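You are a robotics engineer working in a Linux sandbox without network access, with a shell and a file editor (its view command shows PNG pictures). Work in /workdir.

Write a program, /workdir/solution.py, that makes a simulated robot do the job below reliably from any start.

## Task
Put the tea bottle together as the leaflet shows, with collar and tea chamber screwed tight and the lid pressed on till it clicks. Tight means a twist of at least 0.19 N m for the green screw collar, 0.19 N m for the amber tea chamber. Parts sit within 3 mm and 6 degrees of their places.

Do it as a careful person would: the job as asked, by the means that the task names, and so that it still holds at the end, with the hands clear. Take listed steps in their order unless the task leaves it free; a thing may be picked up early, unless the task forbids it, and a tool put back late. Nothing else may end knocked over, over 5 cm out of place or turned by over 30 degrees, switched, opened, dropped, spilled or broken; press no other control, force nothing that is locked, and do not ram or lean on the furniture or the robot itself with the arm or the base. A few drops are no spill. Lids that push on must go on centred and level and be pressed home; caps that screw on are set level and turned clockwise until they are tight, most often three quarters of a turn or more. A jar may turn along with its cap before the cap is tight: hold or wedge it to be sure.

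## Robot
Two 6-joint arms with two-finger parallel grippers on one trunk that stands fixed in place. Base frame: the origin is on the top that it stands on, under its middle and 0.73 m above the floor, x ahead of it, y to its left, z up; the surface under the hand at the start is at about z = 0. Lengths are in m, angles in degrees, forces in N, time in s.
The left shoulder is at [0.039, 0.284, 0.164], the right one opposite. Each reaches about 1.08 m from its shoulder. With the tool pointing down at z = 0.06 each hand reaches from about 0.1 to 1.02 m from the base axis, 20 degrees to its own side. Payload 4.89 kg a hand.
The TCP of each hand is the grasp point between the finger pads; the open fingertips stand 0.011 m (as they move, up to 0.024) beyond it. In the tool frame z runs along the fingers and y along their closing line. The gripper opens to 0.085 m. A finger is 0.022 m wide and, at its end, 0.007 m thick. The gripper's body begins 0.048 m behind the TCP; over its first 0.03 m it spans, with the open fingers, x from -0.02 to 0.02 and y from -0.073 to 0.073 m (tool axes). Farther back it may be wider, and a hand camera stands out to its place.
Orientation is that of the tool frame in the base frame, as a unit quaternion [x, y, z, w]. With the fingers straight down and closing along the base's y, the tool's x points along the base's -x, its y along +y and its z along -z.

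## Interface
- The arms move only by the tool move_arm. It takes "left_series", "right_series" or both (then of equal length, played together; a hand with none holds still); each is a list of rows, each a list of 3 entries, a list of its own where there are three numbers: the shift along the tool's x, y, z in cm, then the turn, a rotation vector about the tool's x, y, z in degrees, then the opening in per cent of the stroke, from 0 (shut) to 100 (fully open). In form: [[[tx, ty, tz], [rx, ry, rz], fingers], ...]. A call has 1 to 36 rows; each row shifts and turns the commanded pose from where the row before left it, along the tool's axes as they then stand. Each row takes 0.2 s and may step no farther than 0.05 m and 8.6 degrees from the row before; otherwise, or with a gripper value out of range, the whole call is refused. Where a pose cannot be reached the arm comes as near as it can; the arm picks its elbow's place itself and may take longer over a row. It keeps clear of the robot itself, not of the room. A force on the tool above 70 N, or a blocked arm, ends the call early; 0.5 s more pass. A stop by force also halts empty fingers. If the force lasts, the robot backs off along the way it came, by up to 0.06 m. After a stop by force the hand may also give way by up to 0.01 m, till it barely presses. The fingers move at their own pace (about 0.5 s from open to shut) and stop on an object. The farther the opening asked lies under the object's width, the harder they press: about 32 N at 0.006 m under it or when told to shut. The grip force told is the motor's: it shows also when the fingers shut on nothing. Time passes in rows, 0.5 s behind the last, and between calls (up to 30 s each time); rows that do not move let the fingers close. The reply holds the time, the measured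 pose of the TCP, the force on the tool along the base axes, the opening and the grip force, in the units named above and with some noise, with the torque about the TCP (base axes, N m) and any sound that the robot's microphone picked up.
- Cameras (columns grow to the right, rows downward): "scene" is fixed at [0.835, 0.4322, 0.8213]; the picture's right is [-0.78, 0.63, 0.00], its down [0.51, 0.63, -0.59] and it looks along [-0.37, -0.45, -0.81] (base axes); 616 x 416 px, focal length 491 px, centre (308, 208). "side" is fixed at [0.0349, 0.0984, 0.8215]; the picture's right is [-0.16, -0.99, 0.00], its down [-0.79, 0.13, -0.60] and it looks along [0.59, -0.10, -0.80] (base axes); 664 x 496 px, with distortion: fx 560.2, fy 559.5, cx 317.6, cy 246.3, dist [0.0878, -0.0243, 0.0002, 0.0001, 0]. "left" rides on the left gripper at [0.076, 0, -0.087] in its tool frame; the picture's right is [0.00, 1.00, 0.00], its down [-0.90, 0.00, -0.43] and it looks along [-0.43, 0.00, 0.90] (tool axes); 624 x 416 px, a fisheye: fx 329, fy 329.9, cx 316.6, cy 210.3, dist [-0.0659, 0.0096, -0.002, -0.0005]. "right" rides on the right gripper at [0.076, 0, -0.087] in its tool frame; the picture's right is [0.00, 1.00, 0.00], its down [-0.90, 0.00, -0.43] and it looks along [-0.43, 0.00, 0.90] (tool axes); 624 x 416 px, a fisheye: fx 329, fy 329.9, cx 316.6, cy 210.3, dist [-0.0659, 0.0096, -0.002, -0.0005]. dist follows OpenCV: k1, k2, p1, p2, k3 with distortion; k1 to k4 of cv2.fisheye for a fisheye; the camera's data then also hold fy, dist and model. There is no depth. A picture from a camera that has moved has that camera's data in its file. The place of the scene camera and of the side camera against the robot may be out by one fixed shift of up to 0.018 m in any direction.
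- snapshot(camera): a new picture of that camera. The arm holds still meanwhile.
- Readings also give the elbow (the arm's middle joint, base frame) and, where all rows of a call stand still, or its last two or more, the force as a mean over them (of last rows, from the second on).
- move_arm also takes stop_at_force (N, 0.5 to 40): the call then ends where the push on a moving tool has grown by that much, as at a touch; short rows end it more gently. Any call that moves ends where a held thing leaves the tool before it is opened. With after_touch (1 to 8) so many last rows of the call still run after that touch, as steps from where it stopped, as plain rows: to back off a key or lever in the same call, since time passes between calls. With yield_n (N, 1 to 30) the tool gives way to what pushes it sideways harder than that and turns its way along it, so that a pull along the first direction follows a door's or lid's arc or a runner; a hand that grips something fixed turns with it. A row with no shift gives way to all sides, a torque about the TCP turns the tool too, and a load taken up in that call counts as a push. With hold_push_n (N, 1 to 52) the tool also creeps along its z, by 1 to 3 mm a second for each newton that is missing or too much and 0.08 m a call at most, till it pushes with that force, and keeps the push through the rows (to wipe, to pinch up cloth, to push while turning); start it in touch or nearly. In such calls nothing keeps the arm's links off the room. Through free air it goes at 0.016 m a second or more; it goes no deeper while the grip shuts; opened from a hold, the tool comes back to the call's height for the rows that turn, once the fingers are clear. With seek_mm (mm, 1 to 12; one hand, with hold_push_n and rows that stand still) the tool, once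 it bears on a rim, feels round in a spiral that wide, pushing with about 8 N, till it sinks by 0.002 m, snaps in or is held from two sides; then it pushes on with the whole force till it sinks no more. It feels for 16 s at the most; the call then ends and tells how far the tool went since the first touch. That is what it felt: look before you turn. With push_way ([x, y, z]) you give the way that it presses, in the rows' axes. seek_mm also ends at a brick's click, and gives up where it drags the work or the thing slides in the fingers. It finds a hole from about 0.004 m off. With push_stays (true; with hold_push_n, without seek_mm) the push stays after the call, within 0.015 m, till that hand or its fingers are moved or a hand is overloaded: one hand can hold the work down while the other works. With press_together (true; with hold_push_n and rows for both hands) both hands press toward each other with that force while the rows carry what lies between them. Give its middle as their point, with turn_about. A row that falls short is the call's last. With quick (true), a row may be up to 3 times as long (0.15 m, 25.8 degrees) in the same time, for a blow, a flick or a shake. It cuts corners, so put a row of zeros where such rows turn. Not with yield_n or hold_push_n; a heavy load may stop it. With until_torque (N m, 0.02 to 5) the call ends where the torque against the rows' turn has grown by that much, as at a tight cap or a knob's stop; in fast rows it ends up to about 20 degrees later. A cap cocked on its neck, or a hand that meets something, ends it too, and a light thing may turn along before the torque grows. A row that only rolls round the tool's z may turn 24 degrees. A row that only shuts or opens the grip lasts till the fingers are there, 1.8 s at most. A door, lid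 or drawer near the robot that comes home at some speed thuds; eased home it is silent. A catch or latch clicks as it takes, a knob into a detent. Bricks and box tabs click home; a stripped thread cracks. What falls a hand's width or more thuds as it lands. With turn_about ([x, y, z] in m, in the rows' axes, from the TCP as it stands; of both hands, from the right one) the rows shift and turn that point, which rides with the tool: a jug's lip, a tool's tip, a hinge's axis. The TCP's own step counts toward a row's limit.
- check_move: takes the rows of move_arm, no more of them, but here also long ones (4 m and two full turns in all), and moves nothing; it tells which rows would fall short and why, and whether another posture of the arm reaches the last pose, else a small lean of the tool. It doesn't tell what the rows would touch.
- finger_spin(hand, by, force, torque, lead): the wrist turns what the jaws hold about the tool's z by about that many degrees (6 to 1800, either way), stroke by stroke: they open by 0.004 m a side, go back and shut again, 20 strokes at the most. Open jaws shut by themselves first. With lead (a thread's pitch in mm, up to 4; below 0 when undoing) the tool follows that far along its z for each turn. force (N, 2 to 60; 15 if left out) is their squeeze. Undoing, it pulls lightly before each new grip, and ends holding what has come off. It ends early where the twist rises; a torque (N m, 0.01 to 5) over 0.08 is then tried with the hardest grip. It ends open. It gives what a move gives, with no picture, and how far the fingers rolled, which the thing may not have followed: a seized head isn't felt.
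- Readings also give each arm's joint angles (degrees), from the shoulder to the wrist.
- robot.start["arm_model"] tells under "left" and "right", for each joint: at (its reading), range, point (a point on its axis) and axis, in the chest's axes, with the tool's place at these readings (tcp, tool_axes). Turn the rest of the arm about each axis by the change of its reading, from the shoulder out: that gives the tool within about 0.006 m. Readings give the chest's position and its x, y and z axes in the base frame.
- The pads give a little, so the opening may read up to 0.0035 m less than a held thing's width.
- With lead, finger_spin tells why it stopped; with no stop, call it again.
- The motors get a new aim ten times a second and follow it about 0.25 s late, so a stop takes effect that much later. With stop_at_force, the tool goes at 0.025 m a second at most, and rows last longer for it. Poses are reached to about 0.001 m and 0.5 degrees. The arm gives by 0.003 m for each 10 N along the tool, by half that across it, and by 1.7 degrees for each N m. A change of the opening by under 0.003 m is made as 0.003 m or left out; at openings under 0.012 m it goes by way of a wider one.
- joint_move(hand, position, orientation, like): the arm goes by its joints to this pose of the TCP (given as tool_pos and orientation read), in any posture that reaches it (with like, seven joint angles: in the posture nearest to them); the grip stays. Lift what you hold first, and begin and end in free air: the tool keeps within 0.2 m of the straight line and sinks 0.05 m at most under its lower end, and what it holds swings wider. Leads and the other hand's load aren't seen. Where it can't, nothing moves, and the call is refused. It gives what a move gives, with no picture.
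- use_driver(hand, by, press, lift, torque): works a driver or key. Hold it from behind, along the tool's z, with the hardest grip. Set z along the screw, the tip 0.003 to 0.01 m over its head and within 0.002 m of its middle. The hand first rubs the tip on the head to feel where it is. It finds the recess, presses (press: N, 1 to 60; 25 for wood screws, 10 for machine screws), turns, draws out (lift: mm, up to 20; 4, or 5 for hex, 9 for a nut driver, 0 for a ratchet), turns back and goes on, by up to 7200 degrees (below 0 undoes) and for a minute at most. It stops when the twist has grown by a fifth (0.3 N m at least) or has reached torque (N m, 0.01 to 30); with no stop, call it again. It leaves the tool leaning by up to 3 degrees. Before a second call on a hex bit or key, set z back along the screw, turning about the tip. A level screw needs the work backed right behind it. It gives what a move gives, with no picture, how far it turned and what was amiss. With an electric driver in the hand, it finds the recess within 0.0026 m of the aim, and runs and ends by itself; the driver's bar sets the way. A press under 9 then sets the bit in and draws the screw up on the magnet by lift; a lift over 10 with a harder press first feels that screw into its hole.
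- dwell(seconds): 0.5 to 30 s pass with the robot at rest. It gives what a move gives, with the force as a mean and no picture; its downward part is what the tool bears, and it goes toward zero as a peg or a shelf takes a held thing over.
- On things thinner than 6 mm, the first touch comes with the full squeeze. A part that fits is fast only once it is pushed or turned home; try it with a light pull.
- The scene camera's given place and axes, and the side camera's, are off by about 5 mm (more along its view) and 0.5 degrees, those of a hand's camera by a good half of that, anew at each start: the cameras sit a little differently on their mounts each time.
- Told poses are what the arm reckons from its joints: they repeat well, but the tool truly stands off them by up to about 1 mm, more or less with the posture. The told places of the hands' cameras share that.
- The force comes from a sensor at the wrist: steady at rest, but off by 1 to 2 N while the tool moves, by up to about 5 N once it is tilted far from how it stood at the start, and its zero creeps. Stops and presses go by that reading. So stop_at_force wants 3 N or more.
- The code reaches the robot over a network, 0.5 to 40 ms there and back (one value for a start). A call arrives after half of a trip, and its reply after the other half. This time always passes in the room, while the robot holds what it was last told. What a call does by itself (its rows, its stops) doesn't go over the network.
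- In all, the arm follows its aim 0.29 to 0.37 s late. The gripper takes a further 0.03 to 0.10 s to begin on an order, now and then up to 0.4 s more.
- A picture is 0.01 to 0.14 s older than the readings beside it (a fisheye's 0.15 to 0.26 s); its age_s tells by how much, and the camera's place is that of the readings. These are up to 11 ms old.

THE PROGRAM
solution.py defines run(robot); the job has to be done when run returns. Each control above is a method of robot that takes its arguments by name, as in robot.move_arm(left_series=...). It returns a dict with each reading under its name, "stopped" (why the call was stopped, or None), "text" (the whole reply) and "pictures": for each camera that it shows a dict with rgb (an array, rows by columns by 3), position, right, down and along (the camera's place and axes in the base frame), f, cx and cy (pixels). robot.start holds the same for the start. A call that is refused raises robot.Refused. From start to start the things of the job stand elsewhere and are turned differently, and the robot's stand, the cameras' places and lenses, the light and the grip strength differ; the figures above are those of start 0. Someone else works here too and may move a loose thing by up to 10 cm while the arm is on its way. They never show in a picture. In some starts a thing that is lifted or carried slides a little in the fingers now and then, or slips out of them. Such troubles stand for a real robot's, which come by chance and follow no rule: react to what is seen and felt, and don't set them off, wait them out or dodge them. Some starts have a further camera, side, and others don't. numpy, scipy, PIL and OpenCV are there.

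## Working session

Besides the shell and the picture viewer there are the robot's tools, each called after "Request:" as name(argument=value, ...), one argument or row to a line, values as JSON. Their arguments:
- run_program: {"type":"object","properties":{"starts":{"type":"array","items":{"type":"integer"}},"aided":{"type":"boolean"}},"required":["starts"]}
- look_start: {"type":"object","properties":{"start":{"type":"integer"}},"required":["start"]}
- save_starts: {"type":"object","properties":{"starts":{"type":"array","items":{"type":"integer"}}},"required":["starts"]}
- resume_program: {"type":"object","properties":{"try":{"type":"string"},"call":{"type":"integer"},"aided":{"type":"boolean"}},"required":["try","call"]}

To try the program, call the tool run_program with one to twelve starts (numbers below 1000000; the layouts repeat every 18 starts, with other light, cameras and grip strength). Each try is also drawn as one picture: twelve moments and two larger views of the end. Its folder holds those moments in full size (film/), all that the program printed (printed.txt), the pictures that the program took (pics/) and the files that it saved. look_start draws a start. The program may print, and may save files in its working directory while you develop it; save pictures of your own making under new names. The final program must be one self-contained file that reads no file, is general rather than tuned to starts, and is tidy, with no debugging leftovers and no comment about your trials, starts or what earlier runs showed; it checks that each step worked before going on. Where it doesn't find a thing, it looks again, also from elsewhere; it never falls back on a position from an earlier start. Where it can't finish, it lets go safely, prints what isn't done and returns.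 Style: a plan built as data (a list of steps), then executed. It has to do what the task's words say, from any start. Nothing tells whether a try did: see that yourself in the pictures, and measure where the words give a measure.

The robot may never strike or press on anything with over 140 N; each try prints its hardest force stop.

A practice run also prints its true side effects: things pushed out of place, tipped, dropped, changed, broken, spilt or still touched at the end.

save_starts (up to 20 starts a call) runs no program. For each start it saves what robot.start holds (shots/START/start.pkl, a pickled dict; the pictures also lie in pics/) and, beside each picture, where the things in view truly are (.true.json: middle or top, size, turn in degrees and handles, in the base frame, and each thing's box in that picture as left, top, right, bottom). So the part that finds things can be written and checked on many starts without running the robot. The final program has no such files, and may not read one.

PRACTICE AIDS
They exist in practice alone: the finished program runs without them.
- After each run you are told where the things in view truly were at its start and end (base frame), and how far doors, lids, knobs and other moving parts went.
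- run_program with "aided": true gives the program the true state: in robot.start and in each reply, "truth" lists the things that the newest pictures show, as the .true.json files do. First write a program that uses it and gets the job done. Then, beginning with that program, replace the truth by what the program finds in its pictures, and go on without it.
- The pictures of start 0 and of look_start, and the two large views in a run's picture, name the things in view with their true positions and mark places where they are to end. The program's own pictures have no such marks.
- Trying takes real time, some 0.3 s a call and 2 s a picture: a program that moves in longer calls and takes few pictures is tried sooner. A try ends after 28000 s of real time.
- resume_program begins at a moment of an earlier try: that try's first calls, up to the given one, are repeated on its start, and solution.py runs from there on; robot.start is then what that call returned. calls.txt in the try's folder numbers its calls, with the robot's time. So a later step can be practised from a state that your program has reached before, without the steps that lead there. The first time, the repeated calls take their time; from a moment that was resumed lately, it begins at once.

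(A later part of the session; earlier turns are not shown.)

```bash
cd /workdir; sed -n 1,430p src/d_job.py
```

```text
# ---------------------------------------------------------------- the job

@dataclass(frozen=True)
class Grip:
    """How a standing part is taken."""
    tips: float             # height of the fingertips over the part's foot
    clear: float            # opening on the way in and out
    asked: float            # opening asked for the hold
    width: float            # opening that the part leaves
    aside: float = 0.0      # distance from the part's axis, along the closing line


GRIPS = {
    SLEEVE: Grip(0.041, 0.018, 0.0, 0.005, 0.026),      # soft, so it is pinched by its wall
    BASKET: Grip(0.054, 0.050, 0.026, 0.0335),
    RING: Grip(-0.0058, 0.048, 0.0426, 0.0413),         # on its post: from outside, barely touching
    COLLAR: Grip(0.010, 0.064, 0.043, 0.051),
    DISC: Grip(0.017, 0.030, 0.0, 0.0116),
    CHAMBER: Grip(0.031, 0.064, 0.044, 0.052),
    LID: Grip(0.005, 0.066, 0.046, 0.054),
}
FLAT_RING = Grip(0.0003, 0.004, 0.0165, 0.0165)         # off its post: spread from inside
TURNING = {                                             # how a toppled part is taken: tips is where the pads' middle goes
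    SLEEVE: Grip(0.027, 0.072, 0.030, 0.030),
    BASKET: Grip(0.031, 0.050, 0.022, 0.029),
    COLLAR: Grip(0.015, 0.066, 0.043, 0.051),
    DISC: Grip(0.001, 0.052, 0.030, 0.0374),
    CHAMBER: Grip(0.028, 0.066, 0.044, 0.052),
    LID: Grip(0.006, 0.068, 0.046, 0.054),
}
RECEIVERS = {RING: BASKET, DISC: COLLAR, CHAMBER: COLLAR, LID: CHAMBER}
PROUD = {RING: 0.009, COLLAR: 0.008, CHAMBER: 0.008, LID: 0.0015}   # how far over its seat a part rests at first
FLOORS = (0.0, 0.007)                                   # the table and a tray
RIM = 0.015                                             # the top of a tray's rim
POST = 0.0196                                           # the shoulder of the ring's post
HIGH = 0.33                                             # over everything on the table
SURE = 0.36                                             # the rating from which a part counts as seen
TABLE = np.array([0.36, 0.0])                           # the middle of the table
LOOKOUTS = (((0.29, 0.14), (0.41, 0.14)), ((0.2, 0.22), (0.52, 0.22)), ((0.35, 0.03), (0.38, 0.28)))


@dataclass
class Grasp:
    """A pose of a hand at a part."""
    grip: Grip
    place: np.ndarray
    heading: float
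    pitch: float
    cost: float = 0.0
    room: float = 0.0

    def points(self):
        return self.place + hand_points(self.grip.clear) @ tool_axes(self.heading, self.pitch).T


@dataclass
class Load:
    """A part in the fingers, with its pose in the tool's frame."""
    part: Part
    grip: Grip
    pose: Pose

    @property
    def upright(self):
        """The pitch at which the hand holds it upright."""
        return np.degrees(np.arctan2(self.pose.axis[0], -self.pose.axis[2]))


def level(part, floors=FLOORS):
    return [(floor + part.height / 2, UP) for floor in floors]


def toppled(part):
    """The ways in which a part may rest after a fall: (height of its middle, axis)."""
    axes = [UP, -UP] + [leaning(part.lying, heading) for heading in range(0, 360, 15)]
    return [(np.mean(FLOORS) + part.depth(axis), axis) for axis in axes]


def releases(part, upright):
    """(pitch, cost) of the ways to let go of a part that the hand holds upright at some pitch, so that it comes to rest."""
    righting = np.degrees(np.arctan2(part.tubes[0][1] / 1000, part.height / 2)) / 2
    tilts = [(share * righting, 0.01 * abs(share)) for share in (0.0, 0.5, -0.5, 1.0, -1.0)]
    pitches = [(wrap(upright + tilt), cost) for tilt, cost in tilts + [(part.lying, 0.1), (-part.lying, 0.1)]]
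    return [(pitch, cost + steepness(pitch)) for pitch, cost in pitches if -55 <= pitch <= 65]


def steepness(pitch):
    return 4e-6 * (pitch - 8) ** 2


def agreed(views, part, rests, centre, reach):
    """The poses of a standing part that show in one view and are borne out by another, each on its own."""
    found = []
    for view in views:
        for candidate in candidates([view], part, rests, centre, reach, 7):
            pose = match([view], part, candidate, coloured=True)
            if pose.score > 0.2:
                second = max(match([other], part, pose, coloured=True).score for other in views if other is not view)
                found.append(Pose(pose.middle, pose.axis, min(pose.score, second)))
    return [pose for pose in found if pose.score > 0.25]


def sightings(views, part, rests, centre, reach):
    """The poses, lying in any way, at which a part shows in several views at once."""
    found = []
    for rough in candidates(views, part, rests, centre, reach, 300):
        if len(found) == 30 or sum(np.linalg.norm(rough.xy - pose.xy) < 0.015 for pose in found) >= 4:
            continue
        shares = np.array([view.trace(part, rough)[3] for view in views])
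        witnesses = [view for view, share in zip(views, shares) if share >= min(0.7, np.sort(shares)[-2])]
        found.append(best(match(witnesses, part, Pose(rough.middle, axis), ANYWAY, rough.frame().T[:2], 8, coloured=True)
                          for axis in (rough.axis, rough.axis * [-1, -1, 1] if rough.tilt % 180 else -rough.axis)))
    return found


class Job:
    def __init__(self, robot):
        self.robot = robot
        self.hands = [Hand(robot, "left"), Hand(robot, "right")]
        self.hand = self.hands[0]       # the one at work
        self.homes = {}                 # where each part was found at first
        self.poses = {}                 # where the body and each part not yet fitted were last seen
        self.lost = set()               # parts that have left the fingers and haven't been seen since
        self.placed = set()             # parts seen to sit well on the bottle
        self.driven = set()             # parts felt to be tight or heard to click
        self.fitted = [BODY]
        self.bottle = BODY
        self.load = None                # what the hand at work carries
        self.tried_headings = []

    @property
    def axis(self):
        return self.poses[BODY].xy

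    def standing_bottle(self):
        return self.bottle, standing(self.bottle, self.axis, 0.0)

    def is_on_bottle(self, part):
        return np.linalg.norm(self.poses[part].xy - self.axis) < 0.025

    # ------------------------------------------------------------ getting about

    def park(self, hand):
        place = np.array([0.47, 0.29 * hand.sign, HIGH + 0.02])
        if np.linalg.norm(hand.pos - place) > 0.02:
            hand.rise(max(HIGH, hand.pos[2]))
            hand.move(place, hand.neutral(place), 0.0)

    def nearest_hand(self, xy):
        return min(self.hands, key=lambda hand: np.linalg.norm(hand.base - xy))

    def use(self, hand):
        """Make room for a hand."""
        for other in self.hands:
            if other is not hand:
                self.park(other)
        self.hand = hand
        return hand

    def travel(self, place, heading, pitch=0.0, hang=0.025):
        """Go to a place over the top of the bottle; hang is how far the hand or its load reaches below the TCP."""
        hand = self.hand
        if np.linalg.norm(hand.pos[:2] - place[:2]) > 0.015 or abs(hand.heading - heading) > 10:
            height = max(self.bottle.height + hang + 0.025, hand.pos[2], place[2])
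            if height > hand.pos[2] + 0.003:
                hand.rise(height)
            hand.move([*place[:2], height], heading, pitch)
        hand.move(place, heading, pitch)

    def room(self, grasp, part):
        """The least gap between the hand at a part and the things round it."""
        points = grasp.points()
        things = [(other, pose) for other, pose in self.poses.items() if other not in (part, BODY)]
        if part is not RING:
            things.append((RING, self.homes[RING]))     # its post
        if not self.is_on_bottle(part):
            things.append(self.standing_bottle())
        gap = min(0.015, points[hand_points(grasp.grip.clear)[:, 2] < -0.03, 2].min() - RIM)
        for thing, pose in things:
            low = points[points[:, 2] < pose.middle[2] + thing.depth(-pose.axis) + 0.006]
            half = pose.axis[:2] * thing.height / 2
            for centre in (pose.xy - half / 2, pose.xy + half / 2):
                distances = np.linalg.norm(low[:, :2] - centre, axis=1)
                gap = min(gap, distances.min(initial=1.0) - thing.radius - np.linalg.norm(half) / 2)
        return gap

    def beyond(self, points):
        """How far points lie outside the area of the parts; the leaflet stands somewhere out there."""
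        sides = ConvexHull([pose.xy for pose in self.homes.values()]).equations
        return (points[..., :2] @ sides[:, :2].T + sides[:, 2]).max(-1)

    def overhang(self, grasp):
        points = grasp.points()
        return max(0.0, (self.beyond(points) - 0.06 - 0.4 * points[:, 2]).max())

    # ------------------------------------------------------------ finding

    def survey(self, parts):
        """Find all the parts from high up."""
        views = []
        for lookouts in LOOKOUTS:
            views += self.overlook(lookouts)
            seen = [(pose, part) for part in parts
                    for pose in agreed(views, part, level(part, self.floors(part)[-1:]), TABLE, 0.4)]
            self.poses = {}
            for pose, part in sorted(seen, key=lambda entry: -entry[0].score):
                if part not in self.poses and all(np.linalg.norm(pose.xy - other.xy) > 0.04 for other in self.poses.values()):
                    self.poses[part] = pose
            if len(self.poses) == len(parts):
                self.homes = dict(self.poses)
                return
        raise Trouble("not found: " + ", ".join(part.name for part in parts if part not in self.poses))

    def overlook(self, lookouts):
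        views = []
        for hand in self.hands:
            hand.opening = STROKE
            hand.rise(max(HIGH, hand.pos[2]))
        for hand in self.hands:
            self.use(hand)
            for x, y in lookouts:
                hand.move([x, y * hand.sign, HIGH], 180.0 - 90.0 * hand.sign, 0.0)
                views.append(hand.look())
        return views

    @staticmethod
    def floors(part):
        return {BODY: FLOORS[:1], RING: (*FLOORS, POST)}.get(part, FLOORS)

    def search(self, part, shapes=()):
        """Find a part that isn't where it was: round that place first, then all over the table."""
        if part is BODY:
            forms = [(shape, level(shape, FLOORS[:1])) for shape in shapes]
        else:
            forms = [(part, level(part, self.floors(part)) if part is RING else toppled(part))]

        def likeliest(views, centre, reach):
            for view in views:
                view.screens = [] if part is BODY else [self.standing_bottle()]
            others = [pose.xy for other, pose in self.poses.items() if other is not part and other not in self.lost]
            return best(pose for shape, rests in forms for pose in sightings(views, shape, rests, centre, reach)
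                        if all(np.linalg.norm(pose.xy - other) > 0.02 for other in others))

        for lookouts in (None, *LOOKOUTS):
            centre = self.poses[part].xy
            if lookouts:
                hint = likeliest(self.overlook(lookouts), TABLE, 0.45)
                if hint.score < 0.15:
                    continue
                centre = hint.xy
            pose = likeliest(self.circle(centre), centre, 0.16)
            if pose.score > 0.3:
                self.poses[part] = standing(BODY, pose.xy, 0.0) if part is BODY else pose
                self.lost.discard(part)
                return
        raise Trouble(f"the {part.name} is nowhere to be seen")

    def circle(self, centre):
        """Views of a place from three sides."""
        hand = self.use(self.nearest_hand(centre))
        hand.opening = STROKE
        views = []
        for heading in hand.neutral(centre) + np.array([-120.0, 0.0, 120.0]):
            self.travel([*centre, np.clip(0.22 + self.beyond(centre), 0.25, HIGH)], heading)
            views.append(hand.look())
        return views

    def spot(self, view, part, guess):
        """A loose part's pose in a close view, or None."""
        view.screens = [self.standing_bottle()]
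        for reach in (0.0, 0.12):
            poses = [match([view], part, pose, ANYWAY) for pose in candidates([view], part, [(guess.middle[2], guess.axis)], guess.xy, reach, 4)]
            pose = best(match([view], part, pose, ANYWAY, pose.frame().T[:2], coloured=reach > 0) for pose in poses)
            if pose.score > SURE:
                break
        else:
            return None
        floor = min(self.floors(part), key=lambda floor: abs(floor + part.height / 2 - pose.middle[2]))
        sight = pose.middle - view.eye
        flat = match([view], part, Pose(pose.middle + sight * (floor + part.height / 2 - pose.middle[2]) / sight[2]))
        return flat if pose.tilt < 12 and flat.score > 0.8 * pose.score else pose

    def spot_bottle(self, views, shapes):
        """Put the bottle's place right from some views; tells how far it was out, or None if it doesn't show."""
        guess = self.axis
        for reach in (0.0, 0.12):
            pose = best(match(views, shape, pose) for shape in shapes
                        for pose in candidates(views[:1], shape, level(shape, FLOORS[:1]), guess, reach, 3))
            if pose.score > 0.28:
                self.poses[BODY] = Pose(np.append(pose.xy, BODY.height / 2), score=pose.score)
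                return np.linalg.norm(pose.xy - guess)
        return None

    def face_bottle(self, shapes, turns):
        """Close views from some sides of the bottle, which has one of some shapes."""
        hand = self.hand
        hand.opening = STROKE
        for _ in range(4):
            views = []
            for heading in hand.neutral(self.axis) + np.array(turns):
                place = [*(self.axis + 0.02 * unit(heading)), max(shape.height for shape in shapes) + 0.045]
                (hand.move if views else self.travel)(place, heading, 0.0)
                views.append(hand.look())
            error = self.spot_bottle(views, shapes)
            if error is None:
                self.search(BODY, shapes)
            elif error < 0.008:
                return views
        raise Trouble("the bottle doesn't show clearly")

    def calibrate(self, side):
        """Learn how a hand's camera sits on its mount, by looking at the body from several sides."""
        hand = self.use(self.hands[side == "right"])
        self.face_bottle([BODY], [-120.0])
        views = []
        for turn, back, height in ((-120, 0.0, 0.17), (0, 0.06, 0.19), (120, 0.0, 0.17), (60, -0.03, 0.28)):
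            heading = hand.neutral(self.axis) + turn
            hand.move([*(self.axis - back * unit(heading)), height], heading)
            views.append(hand.look())

        def body_places():
            return np.array([best(match([view], BODY, pose) for pose in candidates(
                [view], BODY, level(BODY, FLOORS[:1]), self.axis, 0.0, 1)).xy for view in views])

        # a camera that sits off its told place shows the body off by a step that turns with the tool
        terms = np.vstack([np.hstack([np.eye(2), view.tool_rot[:2, :2]]) for view in views])
        place, step = np.linalg.lstsq(terms, body_places().ravel())[0].reshape(2, 2)
        mount = hand.mount - np.append(views[0].axes.T @ views[0].tool_rot[:, :2] @ step, np.zeros(3))
        for view in views:
            view.remount(mount)
        poses = {part: Pose(pose.middle.copy()) for part, pose in self.poses.items()} | {BODY: standing(BODY, place, 0.0)}
        shown = [(view, part) for view in views for part, pose in poses.items()
                 if part is BODY or view.trace(part, pose)[3] > 0.8 and match([view], part, pose).score > SURE]
        mount = calibrate(shown, poses, mount)
        if np.linalg.norm(body_places() - poses[BODY].xy, axis=1).max() > 0.001:
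            raise Trouble(f"the {side} camera's views of the body don't agree")
        hand.mount = mount
        self.poses.update(poses)

    # ------------------------------------------------------------ taking

    def grip_for(self, part):
        return FLAT_RING if part is RING and self.poses[part].middle[2] < POST - 0.004 else GRIPS[part]

    def grasp_at(self, part, heading, pitch, cost=0.0):
        """The grasp of a part that stands or only leans."""
        pose, grip = self.poses[part], self.grip_for(part)
        axes = tool_axes(heading, pitch)
        tips = pose.middle + pose.axis * (grip.tips - part.height / 2) + axes[:, 1] * grip.aside
        return Grasp(grip, tips - axes[:, 2] * tip_length(grip.width), heading, pitch, cost)

    def choose(self, part, grasps, hands=None):
        """Of some grasps, the one that has room, costs least and is within reach; its hand is then at work."""
        for grasp in grasps:
            grasp.room = self.room(grasp, part)
            grasp.cost += 10 * max(0.003 - grasp.room, 0.0) - grasp.room + 20 * self.overhang(grasp) ** 2
            grasp.cost += sum(0.004 for tried in self.tried_headings if abs(wrap(2 * (grasp.heading - tried))) < 50)
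        for hand in hands or sorted(self.hands, key=lambda hand: np.linalg.norm(hand.base - grasps[0].place[:2])):
            self.use(hand)
            turns = [wrap(grasp.heading - hand.neutral(grasp.place)) for grasp in grasps]
            ranked = sorted(((turn, grasp) for turn, grasp in zip(turns, grasps)
                             if abs(turn) < 165 and hand.wrist_height(grasp.place, grasp.heading, grasp.pitch) > 0.125),
                            key=lambda entry: entry[1].cost + 2e-5 * abs(entry[0]))
            for turn, grasp in ranked[:80]:
                heading = hand.neutral(grasp.place) + turn
                if hand.reaches([(grasp.place + height * UP, heading, grasp.pitch) for height in (0.15, 0.05, 0.0)]):
                    return replace(grasp, heading=heading)
        raise Trouble(f"the {part.name} is out of reach")

    def choose_grasp(self, part):
        pose = self.poses[part]
        if pose.tilt > 3:
            ways = [(pose.lean, -pose.tilt), (pose.lean + 180.0, pose.tilt)]
        else:
            pitches = (0.0, 14.0, 24.0) if part is DISC else (0.0, 10.0)
            ways = [(heading, pitch, 1e-4 * pitch) for heading in range(0, 360, 15) for pitch in pitches]
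        return self.choose(part, [self.grasp_at(part, *way) for way in ways])

    def approach(self, part):
        """Hover over a part until two looks agree on where it is; gives the grasp for it."""
        grasp, last = None, None
        for _ in range(12):
            if part in self.lost:
                self.search(part)
            pose = self.poses[part]
            if self.is_on_bottle(part):
                return self.choose_grasp(part)
            grasp = grasp or (self.choose_grasp(part) if pose.tilt < 25 or part is RING else None)
            if part is not RING and (grasp is None or grasp.room < 0.0):
                self.stand_up(part)
                grasp, last = None, None
                continue
            self.hand.opening = max(0.055, grasp.grip.clear)
            place = self.grasp_at(part, grasp.heading, grasp.pitch).place
            self.travel([*place[:2], pose.middle[2] + part.depth(-pose.axis) + 0.045], grasp.heading, grasp.pitch)
            seen = self.spot(self.hand.look(), part, pose)
            if seen is None:
                self.lost.add(part)
                grasp, last = None, None
                continue
            self.poses[part] = seen
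            if last and np.linalg.norm(seen.middle - last.middle) < 0.002:
                return self.grasp_at(part, grasp.heading, grasp.pitch)
            if np.linalg.norm(seen.middle - pose.middle) > 0.01 or abs(seen.tilt - pose.tilt) > 4:
                grasp = None
            last = seen if grasp else None
        raise Trouble(f"no steady sight of the {part.name}")

    def take(self, part, grasp):
        """Take hold of a part."""
        hand, grip, pose = self.hand, grasp.grip, self.poses[part]
        self.tried_headings.append(grasp.heading)
        hand.opening = grip.clear
        top = pose.middle[2] + part.depth(-pose.axis)
        above = top + 0.005 + tip_length(grip.clear) + 0.011 * abs(np.sin(np.radians(grasp.pitch)))
        self.travel([*grasp.place[:2], above], grasp.heading, grasp.pitch)
        hand.settle(grasp.place[:2], 0.0005)
        if grip is FLAT_RING:
            hand.sink(grasp.place[2] - 0.003, 3.0)
            hand.rise(hand.pos[2] + 0.0007)
        elif hand.sink(grasp.place[2], 4.0) and hand.pos[2] > grasp.place[2] + 0.005:
            raise Trouble(f"the fingers met something on their way down to the {part.name}")
        if grip is GRIPS[RING]:
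            return self.coax_ring(grasp)
        hand.grip(grip.asked)
        if grip not in (FLAT_RING, TURNING[SLEEVE]) and not hand.holds(grip.width):
            raise Trouble(f"the fingers missed the {part.name}")
        held = hand.carried(pose)
```

```bash
cd /workdir; sed -n 431,830p src/d_job.py
```

```text
        held.middle[1], held.axis[1] = -grip.aside, 0.0
        self.load = Load(part, grip, Pose(held.middle, held.axis / np.linalg.norm(held.axis)))

    def coax_ring(self, grasp):
        """Find the opening at which the soft ring is held but not squeezed against its post, and lift it off."""
        hand, grip, rest = self.hand, GRIPS[RING], self.poses[RING]
        opening, met = grip.asked, False
        for _ in range(24):
            hand.grip(opening)
            squeeze = hand.mean_squeeze()
            if squeeze > 1.3:
                opening, met = opening + 0.0005, True
            elif squeeze < 0.2 and not met:
                opening -= 0.0003
            else:
                expected = hand.carried(rest)
                hand.shift(0.008 * UP, 0.003)
                seen = match([hand.look()], RING, hand.seen_at(expected), ANYWAY, LEVEL, 12)
                if seen.score > SURE and seen.middle[2] > rest.middle[2] + 0.0055 and seen.tilt < 4:
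                    self.load = Load(RING, grip, hand.carried(seen))
                    return
                hand.shift(-0.008 * UP, 0.003)
                opening -= 0.00025
            hand.grip(grip.clear)
            if opening < 0.039:
                break
            hand.settle(grasp.place[:2], 0.0005)
        raise Trouble("the ring doesn't come off its post")

    def stand_up(self, part):
        """Move a toppled or hemmed-in part to a free place; one that is upside down is first laid on its side."""
        pose, grip = self.poses[part], TURNING[part]
        pads = pose.middle + pose.axis * (grip.tips - part.height / 2)
        floor = max(0.0, pose.middle[2] - part.depth(pose.axis))
        grasps = []
        for heading in (pose.lean, pose.lean + 180.0) if 6 < pose.tilt < 174 else range(0, 360, 15):
            lean = np.degrees(np.arctan2(pose.axis[:2] @ unit(heading), pose.axis[2]))
            for pitch in range(-50, 61, 5):
                axes = tool_axes(heading, pitch)
                tips = pads + 0.007 * axes[:, 2]
                tips -= axes[:, 2] * max(0.0, floor + 0.002 + 0.011 * abs(axes[2, 0]) - tips[2]) / -axes[2, 2]
                costs = [cost for _, cost in releases(part, pitch + lean)]
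                if costs and (tips - pads) @ axes[:, 2] > 0.0:
                    place = tips - axes[:, 2] * tip_length(grip.width)
                    grasps.append(Grasp(grip, place, heading, pitch, min(costs) + steepness(pitch)))
        self.lost.add(part)
        self.take(part, self.choose(part, grasps))
        self.hand.shift(0.05 * UP)
        if part is not SLEEVE:      # which is squashed out of shape
            self.measure_load(self.hand.look())
        self.set_down()

    def set_down(self):
        """Put the load down at a free place: upright if the hand can swing that far, else on its side."""
        hand, load = self.hand, self.load
        spots = [home.xy for other, home in self.homes.items() if other not in (BODY, RING) and all(
            np.linalg.norm(home.xy - there.xy) > 0.06 for part, there in self.poses.items() if part is not load.part)]
        ways = []
        for spot, heading, (pitch, cost) in product(spots or [hand.pos[:2]], range(0, 360, 15),
                                                    releases(load.part, load.upright) or [(0.0, 0.0)]):
            axes = tool_axes(heading, pitch)
            place = np.append(spot, FLOORS[1] + load.part.depth(axes @ load.pose.axis)) - axes @ load.pose.middle
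            ways.append(Grasp(load.grip, place, heading, pitch, cost + 0.02 * np.linalg.norm(spot - hand.pos[:2])))
        way = self.choose(load.part, ways, [hand])
        self.travel(way.place + 0.02 * UP, way.heading, way.pitch, 0.06)
        hand.sink(way.place[2] - 0.008, 3.0)
        hand.grip(load.grip.clear)
        self.lose()
        hand.shift(0.05 * UP, 0.02)

    def measure_load(self, view):
        """Put the load's pose in the fingers right from a view; gives it in the base frame."""
        hand, part = self.hand, self.load.part
        expected = hand.seen_at(self.load.pose)
        view.screens = []
        steady = match([view], part, expected)
        free = best(match([view], part, Pose(expected.middle - slid * UP, expected.axis), ANYWAY, [hand.rot[:, 1]], 8)
                    for slid in (0.0, 0.004, 0.008))
        pose = steady if steady.score > 0.85 * free.score and self.load.grip not in TURNING.values() else free
        if pose.score < 0.25:
            raise Trouble(f"the {part.name} doesn't show in the fingers")
        self.load.pose = hand.carried(pose)
        return pose

    # ------------------------------------------------------------ joining

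    def line_up(self):
        """Bring the load exactly over the bottle; gives the TCP's offset from its foot."""
        hand, load, part, steady = self.hand, self.load, self.load.part, False
        for _ in range(6):
            heading = hand.neutral(self.axis)
            offset = -tool_axes(heading, load.upright) @ (load.pose.middle - load.pose.axis * part.height / 2)
            hang = max(offset[2], tip_length(hand.width))
            place = [*(self.axis + offset[:2] - 0.06 * unit(heading)), self.bottle.height + hang + 0.02]
            self.travel(place, heading, load.upright, hang - 0.005)
            view = hand.look()
            pose = self.measure_load(view)
            view.screens = [(part, pose)]
            error = self.spot_bottle([view], [self.bottle])
            if error is None:
                self.lost.add(BODY)
                raise Trouble("the bottle isn't where it was")
            if steady and error < 0.001 and pose.tilt < 2.5:
                break
            steady = error < 0.01
        else:
            raise Trouble(f"the {part.name} doesn't line up with the bottle")
        target = self.axis
        if part in RECEIVERS:
            receiver = RECEIVERS[part]
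            view.screens.append(self.standing_bottle())
            target = match([view], receiver, standing(receiver, target, receiver.seat / 1000), widest=2).xy
        offset = hand.pos - (pose.middle - pose.axis * part.height / 2)
        hand.move([*(target + offset[:2]), hand.pos[2]])
        hand.move([*(target + offset[:2]), self.bottle.height + max(offset[2], tip_length(hand.width)) + 0.005])
        hand.settle(target + offset[:2])
        return offset

    def lower(self, part, offset):
        """Let a part that is lined up down onto the bottle, and let go."""
        hand, rest = self.hand, part.seat / 1000 + PROUD.get(part, 0.0)
        tips = tip_length(hand.width)
        if part is SLEEVE:          # the inner finger has to stay over the body; the sleeve glides the rest
            blocked = hand.sink(BODY.height + tips + 0.003, 5.0)
        elif part is RING:
            spread = hand.width < 0.03
            blocked = hand.sink((self.bottle.height if spread else part.seat / 1000) + tips + 0.001, 3.0) and hand.pos[2] - offset[2] > rest + 0.005
        else:
            touched = hand.sink(rest + offset[2] - 0.005, 4.0)
            blocked = not touched or hand.pos[2] - offset[2] > rest + (0.007 if part is DISC else 0.0047)
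        if blocked:
            hand.shift(0.01 * UP)
            return False
        hand.grip(FLAT_RING.clear if part is RING and spread else GRIPS[part].clear)
        self.lose()
        hand.shift(0.015 * UP)
        return True

    def put(self, part):
        """Fetch a part and set it in its place on the bottle."""
        if BODY in self.lost:
            self.search(BODY, [self.bottle])
        self.take(part, self.approach(part))
        for _ in range(3):
            if self.lower(part, self.line_up()):
                return
        raise Trouble(f"the {part.name} doesn't go onto the bottle")

    def inspect(self, part, foot):
        """Look for a part on the bottle with its foot near a height; gives how far it is aside, over that and tilted."""
        whole = assembly([*self.fitted, replace(part, seat=1000 * foot)])
        views = self.face_bottle([whole, self.bottle], [-50.0, 50.0])
        for view in views:
            view.screens = [self.standing_bottle()]
        middle = standing(part, self.axis, foot).middle
        askew = [leaning(tilt, heading) for tilt in (10, 25) for heading in range(0, 360, 60)]
        heights = (0.0,) if part is DISC else (0.0, 0.005, 0.01)
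        for axes, heights in (([UP], heights), (askew, (-0.004, 0.004, 0.012))):
            pose = best(match(views, part, Pose(middle + over * UP, axis), ANYWAY, LEVEL, 8, coloured=part is RING)
                        for axis in axes for over in heights)
            if pose.score > (0.4 if part is RING else 0.33):
                break
        if pose.score < 0.3:
            self.placed.discard(part)
            self.lost.add(part)
            raise Trouble(f"the {part.name} isn't on the bottle")
        self.poses[part] = pose
        self.lost.discard(part)
        return np.linalg.norm(pose.xy - self.axis), pose.middle[2] - middle[2], pose.tilt

    def in_place(self, part):
        """Whether a part sits on the bottle as it should before it is driven home."""
        if np.linalg.norm(self.poses[part].xy - self.axis) > 0.08:
            return False
        aside, over, tilt = self.inspect(part, part.seat / 1000 + PROUD.get(part, 0.0))
        if part is RING:
            good = aside < 0.012 and tilt < 35
        else:
            good = aside < 0.003 and abs(over) < 0.0045 and tilt < 6.0
        if good:
            self.tried_headings = []
            self.placed.add(part)
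            if part not in PROUD:
                self.fit(part)
        return good

    def is_home(self, part):
        """Whether a part is down on its seat and was driven there."""
        aside, over, tilt = self.inspect(part, part.seat / 1000)
        if part is not RING and (aside > 0.003 or tilt > 4.5):
            self.placed.discard(part)
        elif over < 0.0045 and tilt < 7.0 and (part is RING or part in self.driven):
            self.fit(part)
        return part in self.fitted

    def fit(self, part):
        del self.poses[part]
        self.fitted.append(part)
        self.bottle = assembly(self.fitted)

    def lose(self):
        """Note that the load has left the fingers where the hand is."""
        self.poses[self.load.part] = Pose(np.append(self.hand.seen_at(self.load.pose).xy, 0.0))
        self.lost.add(self.load.part)
        self.load = None

    def let_go(self):
        """Get the hand empty and clear after a mishap."""
        hand = self.hand
        if self.load and not hand.dropped:
            return self.set_down()
        if self.load:
            self.lose()
        if hand.squeeze > 5.0:
            hand.grip(hand.width + 0.012)
        hand.shift(0.04 * UP)

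    def regrip(self, part, foot, turn, tips, asked):
        """Take hold of a part on the bottle afresh, with the wrist wound back; gives the height of its foot."""
        hand, width = self.hand, GRIPS[part].width
        hand.opening = GRIPS[part].clear
        heading = hand.neutral(self.axis) + turn
        above = [*self.axis, foot + max(tips + 0.012, part.height - 0.02) + tip_length(width)]
        hand.move([*self.axis, max(hand.pos[2], above[2])])
        hand.roll(hand.heading - heading)
        hand.move(above, heading, 0.0)
        pose = match([hand.look()], part, standing(part, self.axis, foot), ANYWAY, widest=8)
        if pose.score < 0.25:
            raise Trouble(f"the {part.name} doesn't show on the bottle")
        self.poses[BODY] = standing(BODY, pose.xy, 0.0)
        hand.settle(pose.xy, 0.0005)
        hand.sink(foot + tips + tip_length(width), 6.0)
        hand.grip(asked)
        return pose.middle[2] - part.height / 2

    def screw(self, part):
        """Run a part down its thread, then tighten it with the bottle pressed onto the table so that it can't turn along."""
        hand, grip, seat = self.hand, GRIPS[part], part.seat / 1000
        foot, torque = seat + PROUD[part], 0.12
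        for _ in range(6):
            foot = self.regrip(part, foot, 155.0, grip.tips, grip.asked)
            begin = hand.pos[2]
            hand.roll(310.0, 12.0, hold_push_n=14.0, until_torque=torque)
            snug = "torque" in (hand.stopped or "")
            foot = max(seat, foot + hand.pos[2] - begin)
            self.poses[BODY] = standing(BODY, hand.pos[:2], 0.0)
            hand.grip(grip.clear)
            hand.shift(0.012 * UP)
            if snug and foot < seat + 0.0025:
                break
            torque += 0.03 * snug
        shoulder = part.tubes[0][3] / 1000 + (0.002 if part is COLLAR else 0.0)
        self.regrip(part, seat, 60.0, shoulder + 0.001, 0.03)
        hand.push(36.0, 10)
        hand.roll(70.0, 2.0, hold_push_n=36.0, until_torque=0.36)
        if "torque" in (hand.stopped or ""):
            self.driven.add(part)
        hand.grip(grip.clear)
        hand.shift(0.02 * UP)

    def ease_down(self, part):
        """Push the ring down the basket's neck with the fingertips, from two sides; if it hangs askew, gather it first."""
        hand, pose, seat = self.hand, self.poses[part], part.seat / 1000
        above = self.bottle.height + 0.035
        askew = np.linalg.norm(pose.xy - self.axis) > 0.0015 or pose.tilt > 15
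        for gather, turn in [(True, 45.0), (True, -45.0)] * bool(askew) + [(False, -45.0), (False, 45.0)]:
            hand.opening = 0.068 if gather else 0.0362
            hand.move([*self.axis, above], hand.neutral(self.axis) + turn)
            hand.settle(self.axis, 0.0005)
            if gather:
                hand.sink(seat + 0.002 + tip_length(0.042), 4.0)
                hand.grip(0.0425)
                hand.grip(0.055)
            else:
                hand.sink(seat + part.height + tip_length(hand.opening) - 0.007, 15.0)
            with suppress(Trouble):     # fingers wedged in the ring feel its going as a slip
                hand.rise(above)
            hand.rise(above)

    def knob_offset(self):
        """How far the disc's knob stands off the bottle's axis, seen from straight above through the chamber."""
        hand = self.hand
        for turn in (0.0, 60.0, -60.0):
            hand.opening, heading = STROKE, hand.neutral(self.axis) + turn
            self.travel([*(self.axis - 0.07 * unit(heading)), self.bottle.height + 0.04], heading, hang=0.015)
            views = [hand.look()]
            rim = match(views, CHAMBER, standing(CHAMBER, self.axis, CHAMBER.seat / 1000), widest=8)
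            knob = best(match(views, KNOB, standing(KNOB, rim.xy + 0.002 * unit(way), KNOB.seat / 1000))
                        for way in range(0, 360, 90))
            if rim.score > 0.28 and knob.score > 0.35:
                self.poses[BODY] = standing(BODY, rim.xy, 0.0)
                return knob.xy - rim.xy
            self.face_bottle([self.bottle], [turn])
        raise Trouble("the disc's knob doesn't show")

    def straighten(self, part):
        """The loose disc may tip in its seat as the chamber is screwed on: one slanted finger pushes its knob back."""
        for allowed in (0.0014, 0.0014, 0.0014, 0.0017, 0.002):
            offset = self.knob_offset()
            if np.linalg.norm(offset) < allowed:
                return
            lean = np.degrees(np.arctan2(offset[1], offset[0]))
            hand = self.nearest_hand(self.axis - 0.15 * unit(lean))
            if hand is not self.hand:
                self.use(hand)
                continue
            neutral, outward = hand.neutral(self.axis), np.append(unit(lean), 0.0)
            side = 1 if abs(wrap(lean + 90.0 - neutral)) < 90 else -1
            heading, bank = neutral + wrap(lean + 90.0 * side - neutral), 20.0 * side
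            pad, axes = np.array([0.0, side * STROKE / 2, tip_length(STROKE) - 0.0035]), tool_axes(heading, 0.0, bank)
            goal = np.append(self.axis, KNOB.seat / 1000 + KNOB.height) + KNOB.radius * outward - axes @ pad
            beside = goal + 0.0045 * outward
            above = beside - 0.05 * axes[:, 2]
            entry = above + (axes - tool_axes(heading)) @ pad + 0.01 * UP
            self.travel(entry, heading)
            hand.move(above, bank=bank)
            if not hand.feel(beside - hand.pos, 3.0):
                hand.feel(goal - hand.pos, 3.0)
                hand.feel(beside - hand.pos, 3.0)
            hand.move(above, bank=bank, pace=0.015)
            hand.move(entry)
        raise Trouble(f"the {part.name} stays askew")

    def press(self, part):
        """Press the lid in its middle until it clicks."""
        hand, top = self.hand, part.seat / 1000 + PROUD[part] + part.height
        hand.opening = 0.0
        hand.move([*self.axis, top + 0.045])
        hand.grip(0.0)
        hand.move([*self.axis, top + tip_length(0.0) + 0.006])
        hand.settle(self.axis, 0.0006)
        hand.sink(top + tip_length(0.0) - 0.004, 4.0)
        for force in (20.0, 32.0, 42.0, 52.0):
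            hand.push(force)
            if "snap" in hand.text or "click" in hand.text:
                self.driven.add(part)
                break
        hand.shift(0.03 * UP)


@dataclass(frozen=True)
class Step:
    title: str
    action: str             # the job's method that does it
    subject: object
    check: str = ""         # the job's method that looks whether it worked, unless the action sees that itself


PLAN = [
    Step("find the parts", "survey", PARTS),
    Step("calibrate the left camera", "calibrate", "left"),
    Step("calibrate the right camera", "calibrate", "right"),
    Step("slide the sleeve onto the body", "put", SLEEVE, "in_place"),
    Step("hang the basket in the body", "put", BASKET, "in_place"),
    Step("lay the ring on the basket", "put", RING, "in_place"),
    Step("push the ring down", "ease_down", RING, "is_home"),
    Step("set the collar on the body", "put", COLLAR, "in_place"),
    Step("screw the collar tight", "screw", COLLAR, "is_home"),
    Step("lay the disc in the collar", "put", DISC, "in_place"),
    Step("set the chamber on the collar", "put", CHAMBER, "in_place"),
    Step("screw the chamber tight", "screw", CHAMBER, "is_home"),
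    Step("see that the disc is still level", "straighten", DISC),
    Step("set the lid on the chamber", "put", LID, "in_place"),
    Step("press the lid home", "press", LID, "is_home"),
]
ATTEMPTS = 6


def attempt(job, step, method):
    """Call one of a step's methods; after a mishap the hand lets go and backs away."""
    try:
        return getattr(job, method)(step.subject) in (None, True)
    except (Trouble, job.robot.Refused) as trouble:
        print(f"{step.title}: {trouble}")
    for _ in range(3):
        with suppress(Trouble, job.robot.Refused):
            job.let_go()
            break
    return False


def perform(job, step):
    worked = attempt(job, step, step.action)
    return attempt(job, step, step.check) if step.check else worked


def run(robot):
    job, index, attempts = Job(robot), 0, [0] * len(PLAN)
    while index < len(PLAN) and attempts[index] < ATTEMPTS:
        step = PLAN[index]
        attempts[index] += 1
        if perform(job, step):
            index += 1
        elif step.check == "is_home" and step.subject not in job.placed:
            index -= 1
    for hand in job.hands:
        with suppress(Trouble, robot.Refused):
            job.park(hand)
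    left = [step.title for step in PLAN[index:]]
    print("not done: " + "; ".join(left) if left else "the bottle is put together")
```

```bash
cd /workdir; grep 'RESULT\|REACH\|PRINT\|> search\|> choose\|> measure\|> spot ' runs/033_start0/log.txt | cut -c1-170
```

```text
REACH left 0.2 ....####
REACH left 0.1 ########
REACH left 0.0 ...#####
REACH left -0.1 .#######
REACH left -0.2 .....##.
REACH right 0.2 .....##.
REACH right 0.1 .#######
REACH right 0.0 ...#####
REACH right -0.1 ########
REACH right -0.2 ....####
     > choose sleeve right h225 p0 room 15.0 at [ 461. -216.   73.]
     > spot sleeve [ 480.4 -233.6   34.6] tilt 0.0 sc 0.60 ERR [-0.6  0.4  0.6] ttilt 0
     > spot sleeve [ 480.2 -233.6   34.6] tilt 0.0 sc 0.59 ERR [-0.8  0.4  0.6] ttilt 0
RESULT dropped sleeve [0.509,-0.214,0.034] 0
     > search sleeve [ 508.1 -214.2   35.6] tilt 0.3 sc 0.63 ERR [-0.9 -0.2  1.6] ttilt 0
     > choose sleeve right h150 p0 room 15.0 at [ 521. -192.   74.]
     > spot sleeve [ 508.1 -214.4   34.6] tilt 0.0 sc 0.60 ERR [-0.9 -0.4  0.6] ttilt 0
     > spot sleeve [ 508.2 -214.4   34.6] tilt 0.0 sc 0.61 ERR [-0.8 -0.4  0.6] ttilt 0
RESULT dropped sleeve [0.58,-0.211,0.035] 90
     > search sleeve [ 580.  -211.7   34.2] tilt 91.4 sc 0.59 ERR [-0.  -0.7 -0.8] ttilt 90
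     > choose sleeve right h195 p-30 room 15.0 at [ 572. -214.   49.]
     > choose sleeve right h75 p39 room 15.0 at [ 478. -242.   57.]
     > search sleeve [ 477.  -241.8   35.3] tilt 0.4 sc 0.65 ERR [-1.   0.2  1.3] ttilt 180
     > choose sleeve right h120 p0 room 15.0 at [ 500. -229.   74.]
     > spot sleeve [ 477.  -242.    34.6] tilt 0.0 sc 0.67 ERR [-1.  -0.   0.6] ttilt 180
     > spot sleeve [ 476.9 -241.9   34.6] tilt 0.0 sc 0.67 ERR [-1.1  0.1  0.6] ttilt 180
RESULT retaken sleeve [0.478,-0.242,0.034] 180
     > measure_load  sleeve [ 476.7 -242.3   84.2] tilt 0.4 sc 0.57 ERR [-0.3 -0.3  0.2] ttilt 179
     > choose sleeve right h255 p-0 room 15.0 at [ 456. -224.   73.]
     > search sleeve [ 479.6 -230.5   35.3] tilt 179.8 sc 0.65 ERR [-0.4  0.5  1.3] ttilt 180
     > choose basket right h255 p0 room 15.0 at [ 477. -158.   85.]
     > spot basket [ 474.4 -150.1   38.6] tilt 0.0 sc 0.51 ERR [-0.6 -0.1  0.6] ttilt 0
     > spot basket [ 474.3 -150.    38.6] tilt 0.0 sc 0.52 ERR [-0.7  0.   0.6] ttilt 0
RESULT dropped basket [0.454,-0.166,0.025] 85
     > search basket [ 456.6 -166.8   27.6] tilt 79.9 sc 0.33 ERR [ 2.6 -0.8  2.6] ttilt 85
     > choose basket right h257 p-10 room 3.4 at [ 456. -169.   44.]
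PRINT mend basket: the fingers missed the basket
     > search basket [ 594.9 -141.    11.6] tilt 69.1 sc 0.32 ERR [134.9  25.  -13.4] ttilt 85
     > choose basket right h214 p-15 room 3.9 at [ 592. -143.   28.]
PRINT mend basket: the fingers met something on their way down to the basket
     > search basket [ 595.5 -142.6   14.5] tilt 66.2 sc 0.33 ERR [135.5  23.4 -10.5] ttilt 85
     > choose basket right h212 p-20 room 4.5 at [ 591. -145.   30.]
PRINT mend basket: the fingers missed the basket
     > search basket [259.1 248.7  35.9] tilt 173.0 sc 0.32 ERR [-200.9  414.7   10.9] ttilt 85
     > choose basket left h240 p50 room 15.0 at [266. 260.  48.]
PRINT mend basket: the fingers met something on their way down to the basket
PRINT FAILED mend basket
     > choose collar left h165 p0 room 15.0 at [553. 160.  38.]
     > spot collar [553.6 158.8  28. ] tilt 0.0 sc 0.50 ERR [ 0.6 -0.2  0. ] ttilt 0
     > spot collar [553.3 158.8  28. ] tilt 0.0 sc 0.51 ERR [ 0.3 -0.2  0. ] ttilt 0
RESULT dropped collar [0.661,0.158,0.021] 180
     > search collar [662.  157.9  19.7] tilt 179.6 sc 0.54 ERR [ 1.  -0.1 -1.3] ttilt 180
     > choose collar left h180 p-40 room 15.0 at [653. 158.  37.]
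     > measure_load  collar [661.  157.4  71.9] tilt 179.7 sc 0.48 ERR [-1.  -0.6  0.9] ttilt 180
     > choose collar left h105 p50 room 15.0 at [554. 144.  41.]
     > search collar [548.1 158.7  31.9] tilt 89.9 sc 0.49 ERR [ 0.1 -0.3 -1.1] ttilt 90
     > choose collar left h105 p45 room 14.9 at [552. 143.  42.]
     > measure_load  collar [549.6 158.5  84.3] tilt 88.5 sc 0.55 ERR [ 0.6 -2.5  2.3] ttilt 90
     > choose collar left h105 p43 room 14.9 at [554. 144.  41.]
     > search collar [542.1 156.8  32.7] tilt 89.0 sc 0.48 ERR [ 0.1 -1.2 -0.3] ttilt 90
     > choose collar left h106 p45 room 13.2 at [546. 141.  43.]
     > measure_load  collar [542.5 156.   83.8] tilt 88.4 sc 0.53 ERR [ 0.5 -2.   1.8] ttilt 90
     > choose collar left h120 p43 room 15.0 at [557. 145.  41.]
     > search collar [550.1 159.7  32.5] tilt 89.8 sc 0.50 ERR [ 0.1 -0.3 -0.5] ttilt 90
     > choose collar left h121 p0 room 7.3 at [553. 155.  47.]
     > measure_load  collar [549.7 159.8  83.1] tilt 90.0 sc 0.51 ERR [-0.3 -0.2  1.1] ttilt 90
     > choose collar left h90 p65 room 0.3 at [550. 143.  37.]
     > search collar [549.6 150.1  25.7] tilt 1.8 sc 0.57 ERR [-0.4 -0.9 -2.3] ttilt 0
     > choose collar left h150 p0 room 15.0 at [550. 150.  36.]
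     > spot collar [549.7 150.3  28. ] tilt 0.0 sc 0.50 ERR [-0.3 -0.7  0. ] ttilt 0
     > spot collar [549.8 150.1  28. ] tilt 0.0 sc 0.51 ERR [-0.2 -0.9  0. ] ttilt 0
RESULT retaken collar [0.549,0.15,0.028] 0
     > measure_load  collar [549.9 149.8  78. ] tilt 0.3 sc 0.45 ERR [ 0.9 -0.2  0. ] ttilt 0
     > choose collar left h180 p0 room 15.0 at [550. 158.  38.]
     > search collar [549.8 157.4  26.4] tilt 1.6 sc 0.56 ERR [-0.2 -0.6 -1.6] ttilt 0
     > choose disc left h180 p0 room 14.1 at [548. 234.  49.]
     > spot disc [548.9 234.1  21.9] tilt 0.0 sc 0.40 ERR [ 0.9 -0.9 -0.1] ttilt 0
     > spot disc [547.5 234.7  21.9] tilt 0.0 sc 0.46 ERR [-0.5 -0.3 -0.1] ttilt 0
RESULT dropped disc [0.536,-0.081,0.016] 0
     > search disc [437.6 249.4  16.8] tilt 103.2 sc 0.33 ERR [-98.4 330.4   0.8] ttilt 0
     > choose disc left h292 p25 room -2.6 at [440. 243.  35.]
PRINT drop_test disc: the fingers missed the disc
PRINT FAILED drop_test disc
     > search disc [280.9 210.   25.5] tilt 169.4 sc 0.33 ERR [-255.1  291.     9.5] ttilt 0
     > choose disc left h191 p60 room -14.9 at [292. 212.  47.]
PRINT mend disc: the fingers met something on their way down to the disc
     > search disc [471.  229.9  -4.2] tilt 139.6 sc 0.42 ERR [-65.  310.9 -20.2] ttilt 0
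     > choose disc left h205 p20 room -9.9 at [470. 229.  28.]
PRINT mend disc: the fingers met something on their way down to the disc
     > search disc [595.6 128.   -3.1] tilt 125.2 sc 0.43 ERR [ 59.6 209.  -19.1] ttilt 0
     > choose disc left h136 p15 room 7.8 at [592. 132.  27.]
PRINT mend disc: the fingers met something on their way down to the disc
     > search disc [445.4 253.4   5.9] tilt 103.8 sc 0.38 ERR [-90.6 334.4 -10.1] ttilt 0
     > choose disc left h279 p25 room -2.5 at [446. 249.  28.]
PRINT mend disc: the fingers missed the disc
PRINT FAILED mend disc
     > choose chamber left h150 p0 room 15.0 at [453. 153.  59.]
     > spot chamber [453.7 151.6  36.9] tilt 0.0 sc 0.47 ERR [ 0.7 -0.4 -0.1] ttilt 0
     > spot chamber [453.4 151.4  36.9] tilt 0.0 sc 0.47 ERR [ 0.4 -0.6 -0.1] ttilt 0
RESULT dropped chamber [0.486,0.14,0.041] 10
     > search chamber [486.5 139.9  40.5] tilt 9.9 sc 0.44 ERR [ 0.5 -0.1 -0.5] ttilt 10
     > choose chamber left h93 p-10 room -1.6 at [486. 144.  62.]
     > choose chamber left h93 p0 room -2.4 at [487. 140.  53.]
     > measure_load  chamber [486.9 140.6  92.7] tilt 10.4 sc 0.44 ERR [ 0.9 -0.4  1.7] ttilt 10
     > choose chamber left h240 p10 room 15.0 at [458. 156.  47.]
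     > search chamber [456.6 151.8  36.9] tilt 0.1 sc 0.46 ERR [-0.4 -0.2 -0.1] ttilt 0
     > choose chamber left h240 p0 room 15.0 at [457. 152.  59.]
     > spot chamber [456.8 152.4  36.9] tilt 0.0 sc 0.44 ERR [-0.2  0.4 -0.1] ttilt 0
     > spot chamber [457.1 152.2  36.9] tilt 0.0 sc 0.44 ERR [ 0.1  0.2 -0.1] ttilt 0
RESULT retaken chamber [0.457,0.152,0.037] 0
     > measure_load  chamber [457.3 151.3  88.1] tilt 0.1 sc 0.47 ERR [-0.7 -0.7  2.1] ttilt 0
     > choose chamber left h150 p0 room 15.0 at [457. 154.  57.]
     > search chamber [457.6 153.9  36.6] tilt 0.2 sc 0.46 ERR [-0.4 -0.1 -0.4] ttilt 0
     > choose lid left h90 p0 room 6.6 at [448. 229.  33.]
     > spot lid [450.8 221.2  15. ] tilt 0.0 sc 0.52 ERR [-0.2 -0.8 -0. ] ttilt 0
     > spot lid [450.8 221.4  15. ] tilt 0.0 sc 0.52 ERR [-0.2 -0.6 -0. ] ttilt 0
RESULT dropped lid [0.339,0.163,0.008] 180
     > search lid [337.7 162.9   7.7] tilt 176.5 sc 0.54 ERR [-1.3 -0.1 -0.3] ttilt 180
     > choose lid left h30 p-30 room 6.6 at [346. 167.  25.]
     > measure_load  lid [340.2 163.7  59.4] tilt 179.8 sc 0.43 ERR [ 1.2 -0.3  1.4] ttilt 180
     > choose lid left h240 p60 room 12.8 at [ 487. -142.   41.]
     > search lid [ 511.4 -175.9   15.8] tilt 179.1 sc 0.31 ERR [-0.6  0.1  0.8] ttilt 180
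     > choose lid right h60 p-30 room 15.0 at [ 516. -168.   33.]
     > measure_load  lid [ 510.9 -174.7   65.3] tilt 179.5 sc 0.58 ERR [-0.1  1.3  1.3] ttilt 179
     > choose lid right h240 p60 room 13.2 at [ 486. -140.   41.]
     > search lid [ 496.  -156.9   15.8] tilt 179.7 sc 0.35 ERR [-1.   0.1  0.8] ttilt 180
     > choose lid right h60 p-30 room 15.0 at [ 500. -149.   33.]
PRINT mend lid: the fingers met something on their way down to the lid
     > search lid [ 496.1 -156.8   15.3] tilt 179.3 sc 0.32 ERR [-0.9  0.2  0.3] ttilt 180
     > choose lid right h210 p40 room 15.0 at [ 507. -151.   32.]
     > measure_load  lid [ 495.2 -156.5   64.2] tilt 178.7 sc 0.54 ERR [0.2 0.5 1.2] ttilt 180
     > choose lid right h60 p-51 room 3.1 at [ 488. -137.   47.]
     > search lid [ 482.8 -168.    25.2] tilt 177.3 sc 0.32 ERR [-2.2 -1.  -4.8] ttilt 135
     > choose lid right h240 p55 room 15.0 at [ 491. -153.   39.]
PRINT mend lid: the fingers met something on their way down to the lid
     > search lid [ 483.3 -167.1   28.2] tilt 177.0 sc 0.32 ERR [-1.7 -0.1 -0.8] ttilt 136
     > choose lid right h120 p-35 room 15.0 at [ 478. -159.   44.]
PRINT mend lid: the fingers met something on their way down to the lid
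     > search lid [ 484.8 -168.4   25.3] tilt 11.2 sc 0.33 ERR [-1.2 -1.4 -3.7] ttilt 140
     > choose lid right h191 p11 room -23.5 at [ 488. -168.   43.]
     > choose lid right h191 p45 room -7.6 at [ 497. -166.   37.]
     > measure_load  lid [ 486.2 -168.    78.3] tilt 2.6 sc 0.36 ERR [0.2 0.  0.3] ttilt 141
     > choose lid right h330 p24 room 8.0 at [ 472. -152.   35.]
     > search lid [ 489.5 -156.2   16.4] tilt 179.6 sc 0.34 ERR [-0.5 -0.2  1.4] ttilt 180
     > choose lid right h240 p45 room 15.0 at [ 497. -144.   33.]
     > measure_load  lid [ 488.8 -155.4   65.5] tilt 176.8 sc 0.51 ERR [-0.2  0.6  1.5] ttilt 180
     > choose lid right h90 p-48 room 10.1 at [ 478. -138.   47.]
PRINT mend lid: the right hand was stopped on its way
     > choose lid right h90 p-48 room 10.1 at [ 478. -138.   47.]
     > choose lid right h90 p-48 room 10.1 at [ 478. -138.   47.]
     > choose lid right h90 p-48 room 10.1 at [ 478. -138.   47.]
PRINT FAILED mend lid
     > choose ring right h150 p0 room 15.0 at [ 577. -154.   37.]
     > spot ring [ 577.5 -153.5   21.3] tilt 0.0 sc 0.73 ERR [-0.5 -0.5  0.3] ttilt 0
     > spot ring [ 577.5 -153.6   21.3] tilt 0.0 sc 0.69 ERR [-0.5 -0.6  0.3] ttilt 0
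RESULT dropped ring [0.585,-0.147,0.019] 32
     > search ring [ 584.1 -147.2   20.2] tilt 30.7 sc 0.66 ERR [-0.9 -0.2  1.2] ttilt 32
     > choose ring right h217 p31 room 15.0 at [ 590. -143.   33.]
     > spot ring [ 584.6 -146.8   19.4] tilt 29.8 sc 0.69 ERR [-0.4  0.2  0.4] ttilt 32
     > spot ring [ 584.7 -146.6   19.4] tilt 30.6 sc 0.67 ERR [-0.3  0.4  0.4] ttilt 32
PRINT mend ring: the ring doesn't come off its post
     > choose ring right h222 p31 room 15.0 at [ 591. -141.   33.]
     > spot ring [ 579.1 -150.3   14.8] tilt 31.7 sc 0.62 ERR [-0.9 -0.3 -5.2] ttilt 29
     > spot ring [ 579.1 -150.3   14.9] tilt 30.9 sc 0.60 ERR [-0.9 -0.3 -5.1] ttilt 29
RESULT retaken ring [0.58,-0.15,0.019] 31
     > measure_load  ring [ 579.7 -151.1   11.9] tilt 31.5 sc 0.53 ERR [-0.3 -1.1 -7.1] ttilt 31
     > choose ring right h150 p19 room 15.0 at [541. 237. 111.]
PRINT mend ring: the right hand was stopped on its way
PRINT mend ring: the right hand was stopped on its way
     > search ring [ 578.5 -151.3   18. ] tilt 159.0 sc 0.59 ERR [-1.5 -1.3 -1. ] ttilt 31
PRINT mend ring: the ring is out of reach
PRINT FAILED mend ring
```

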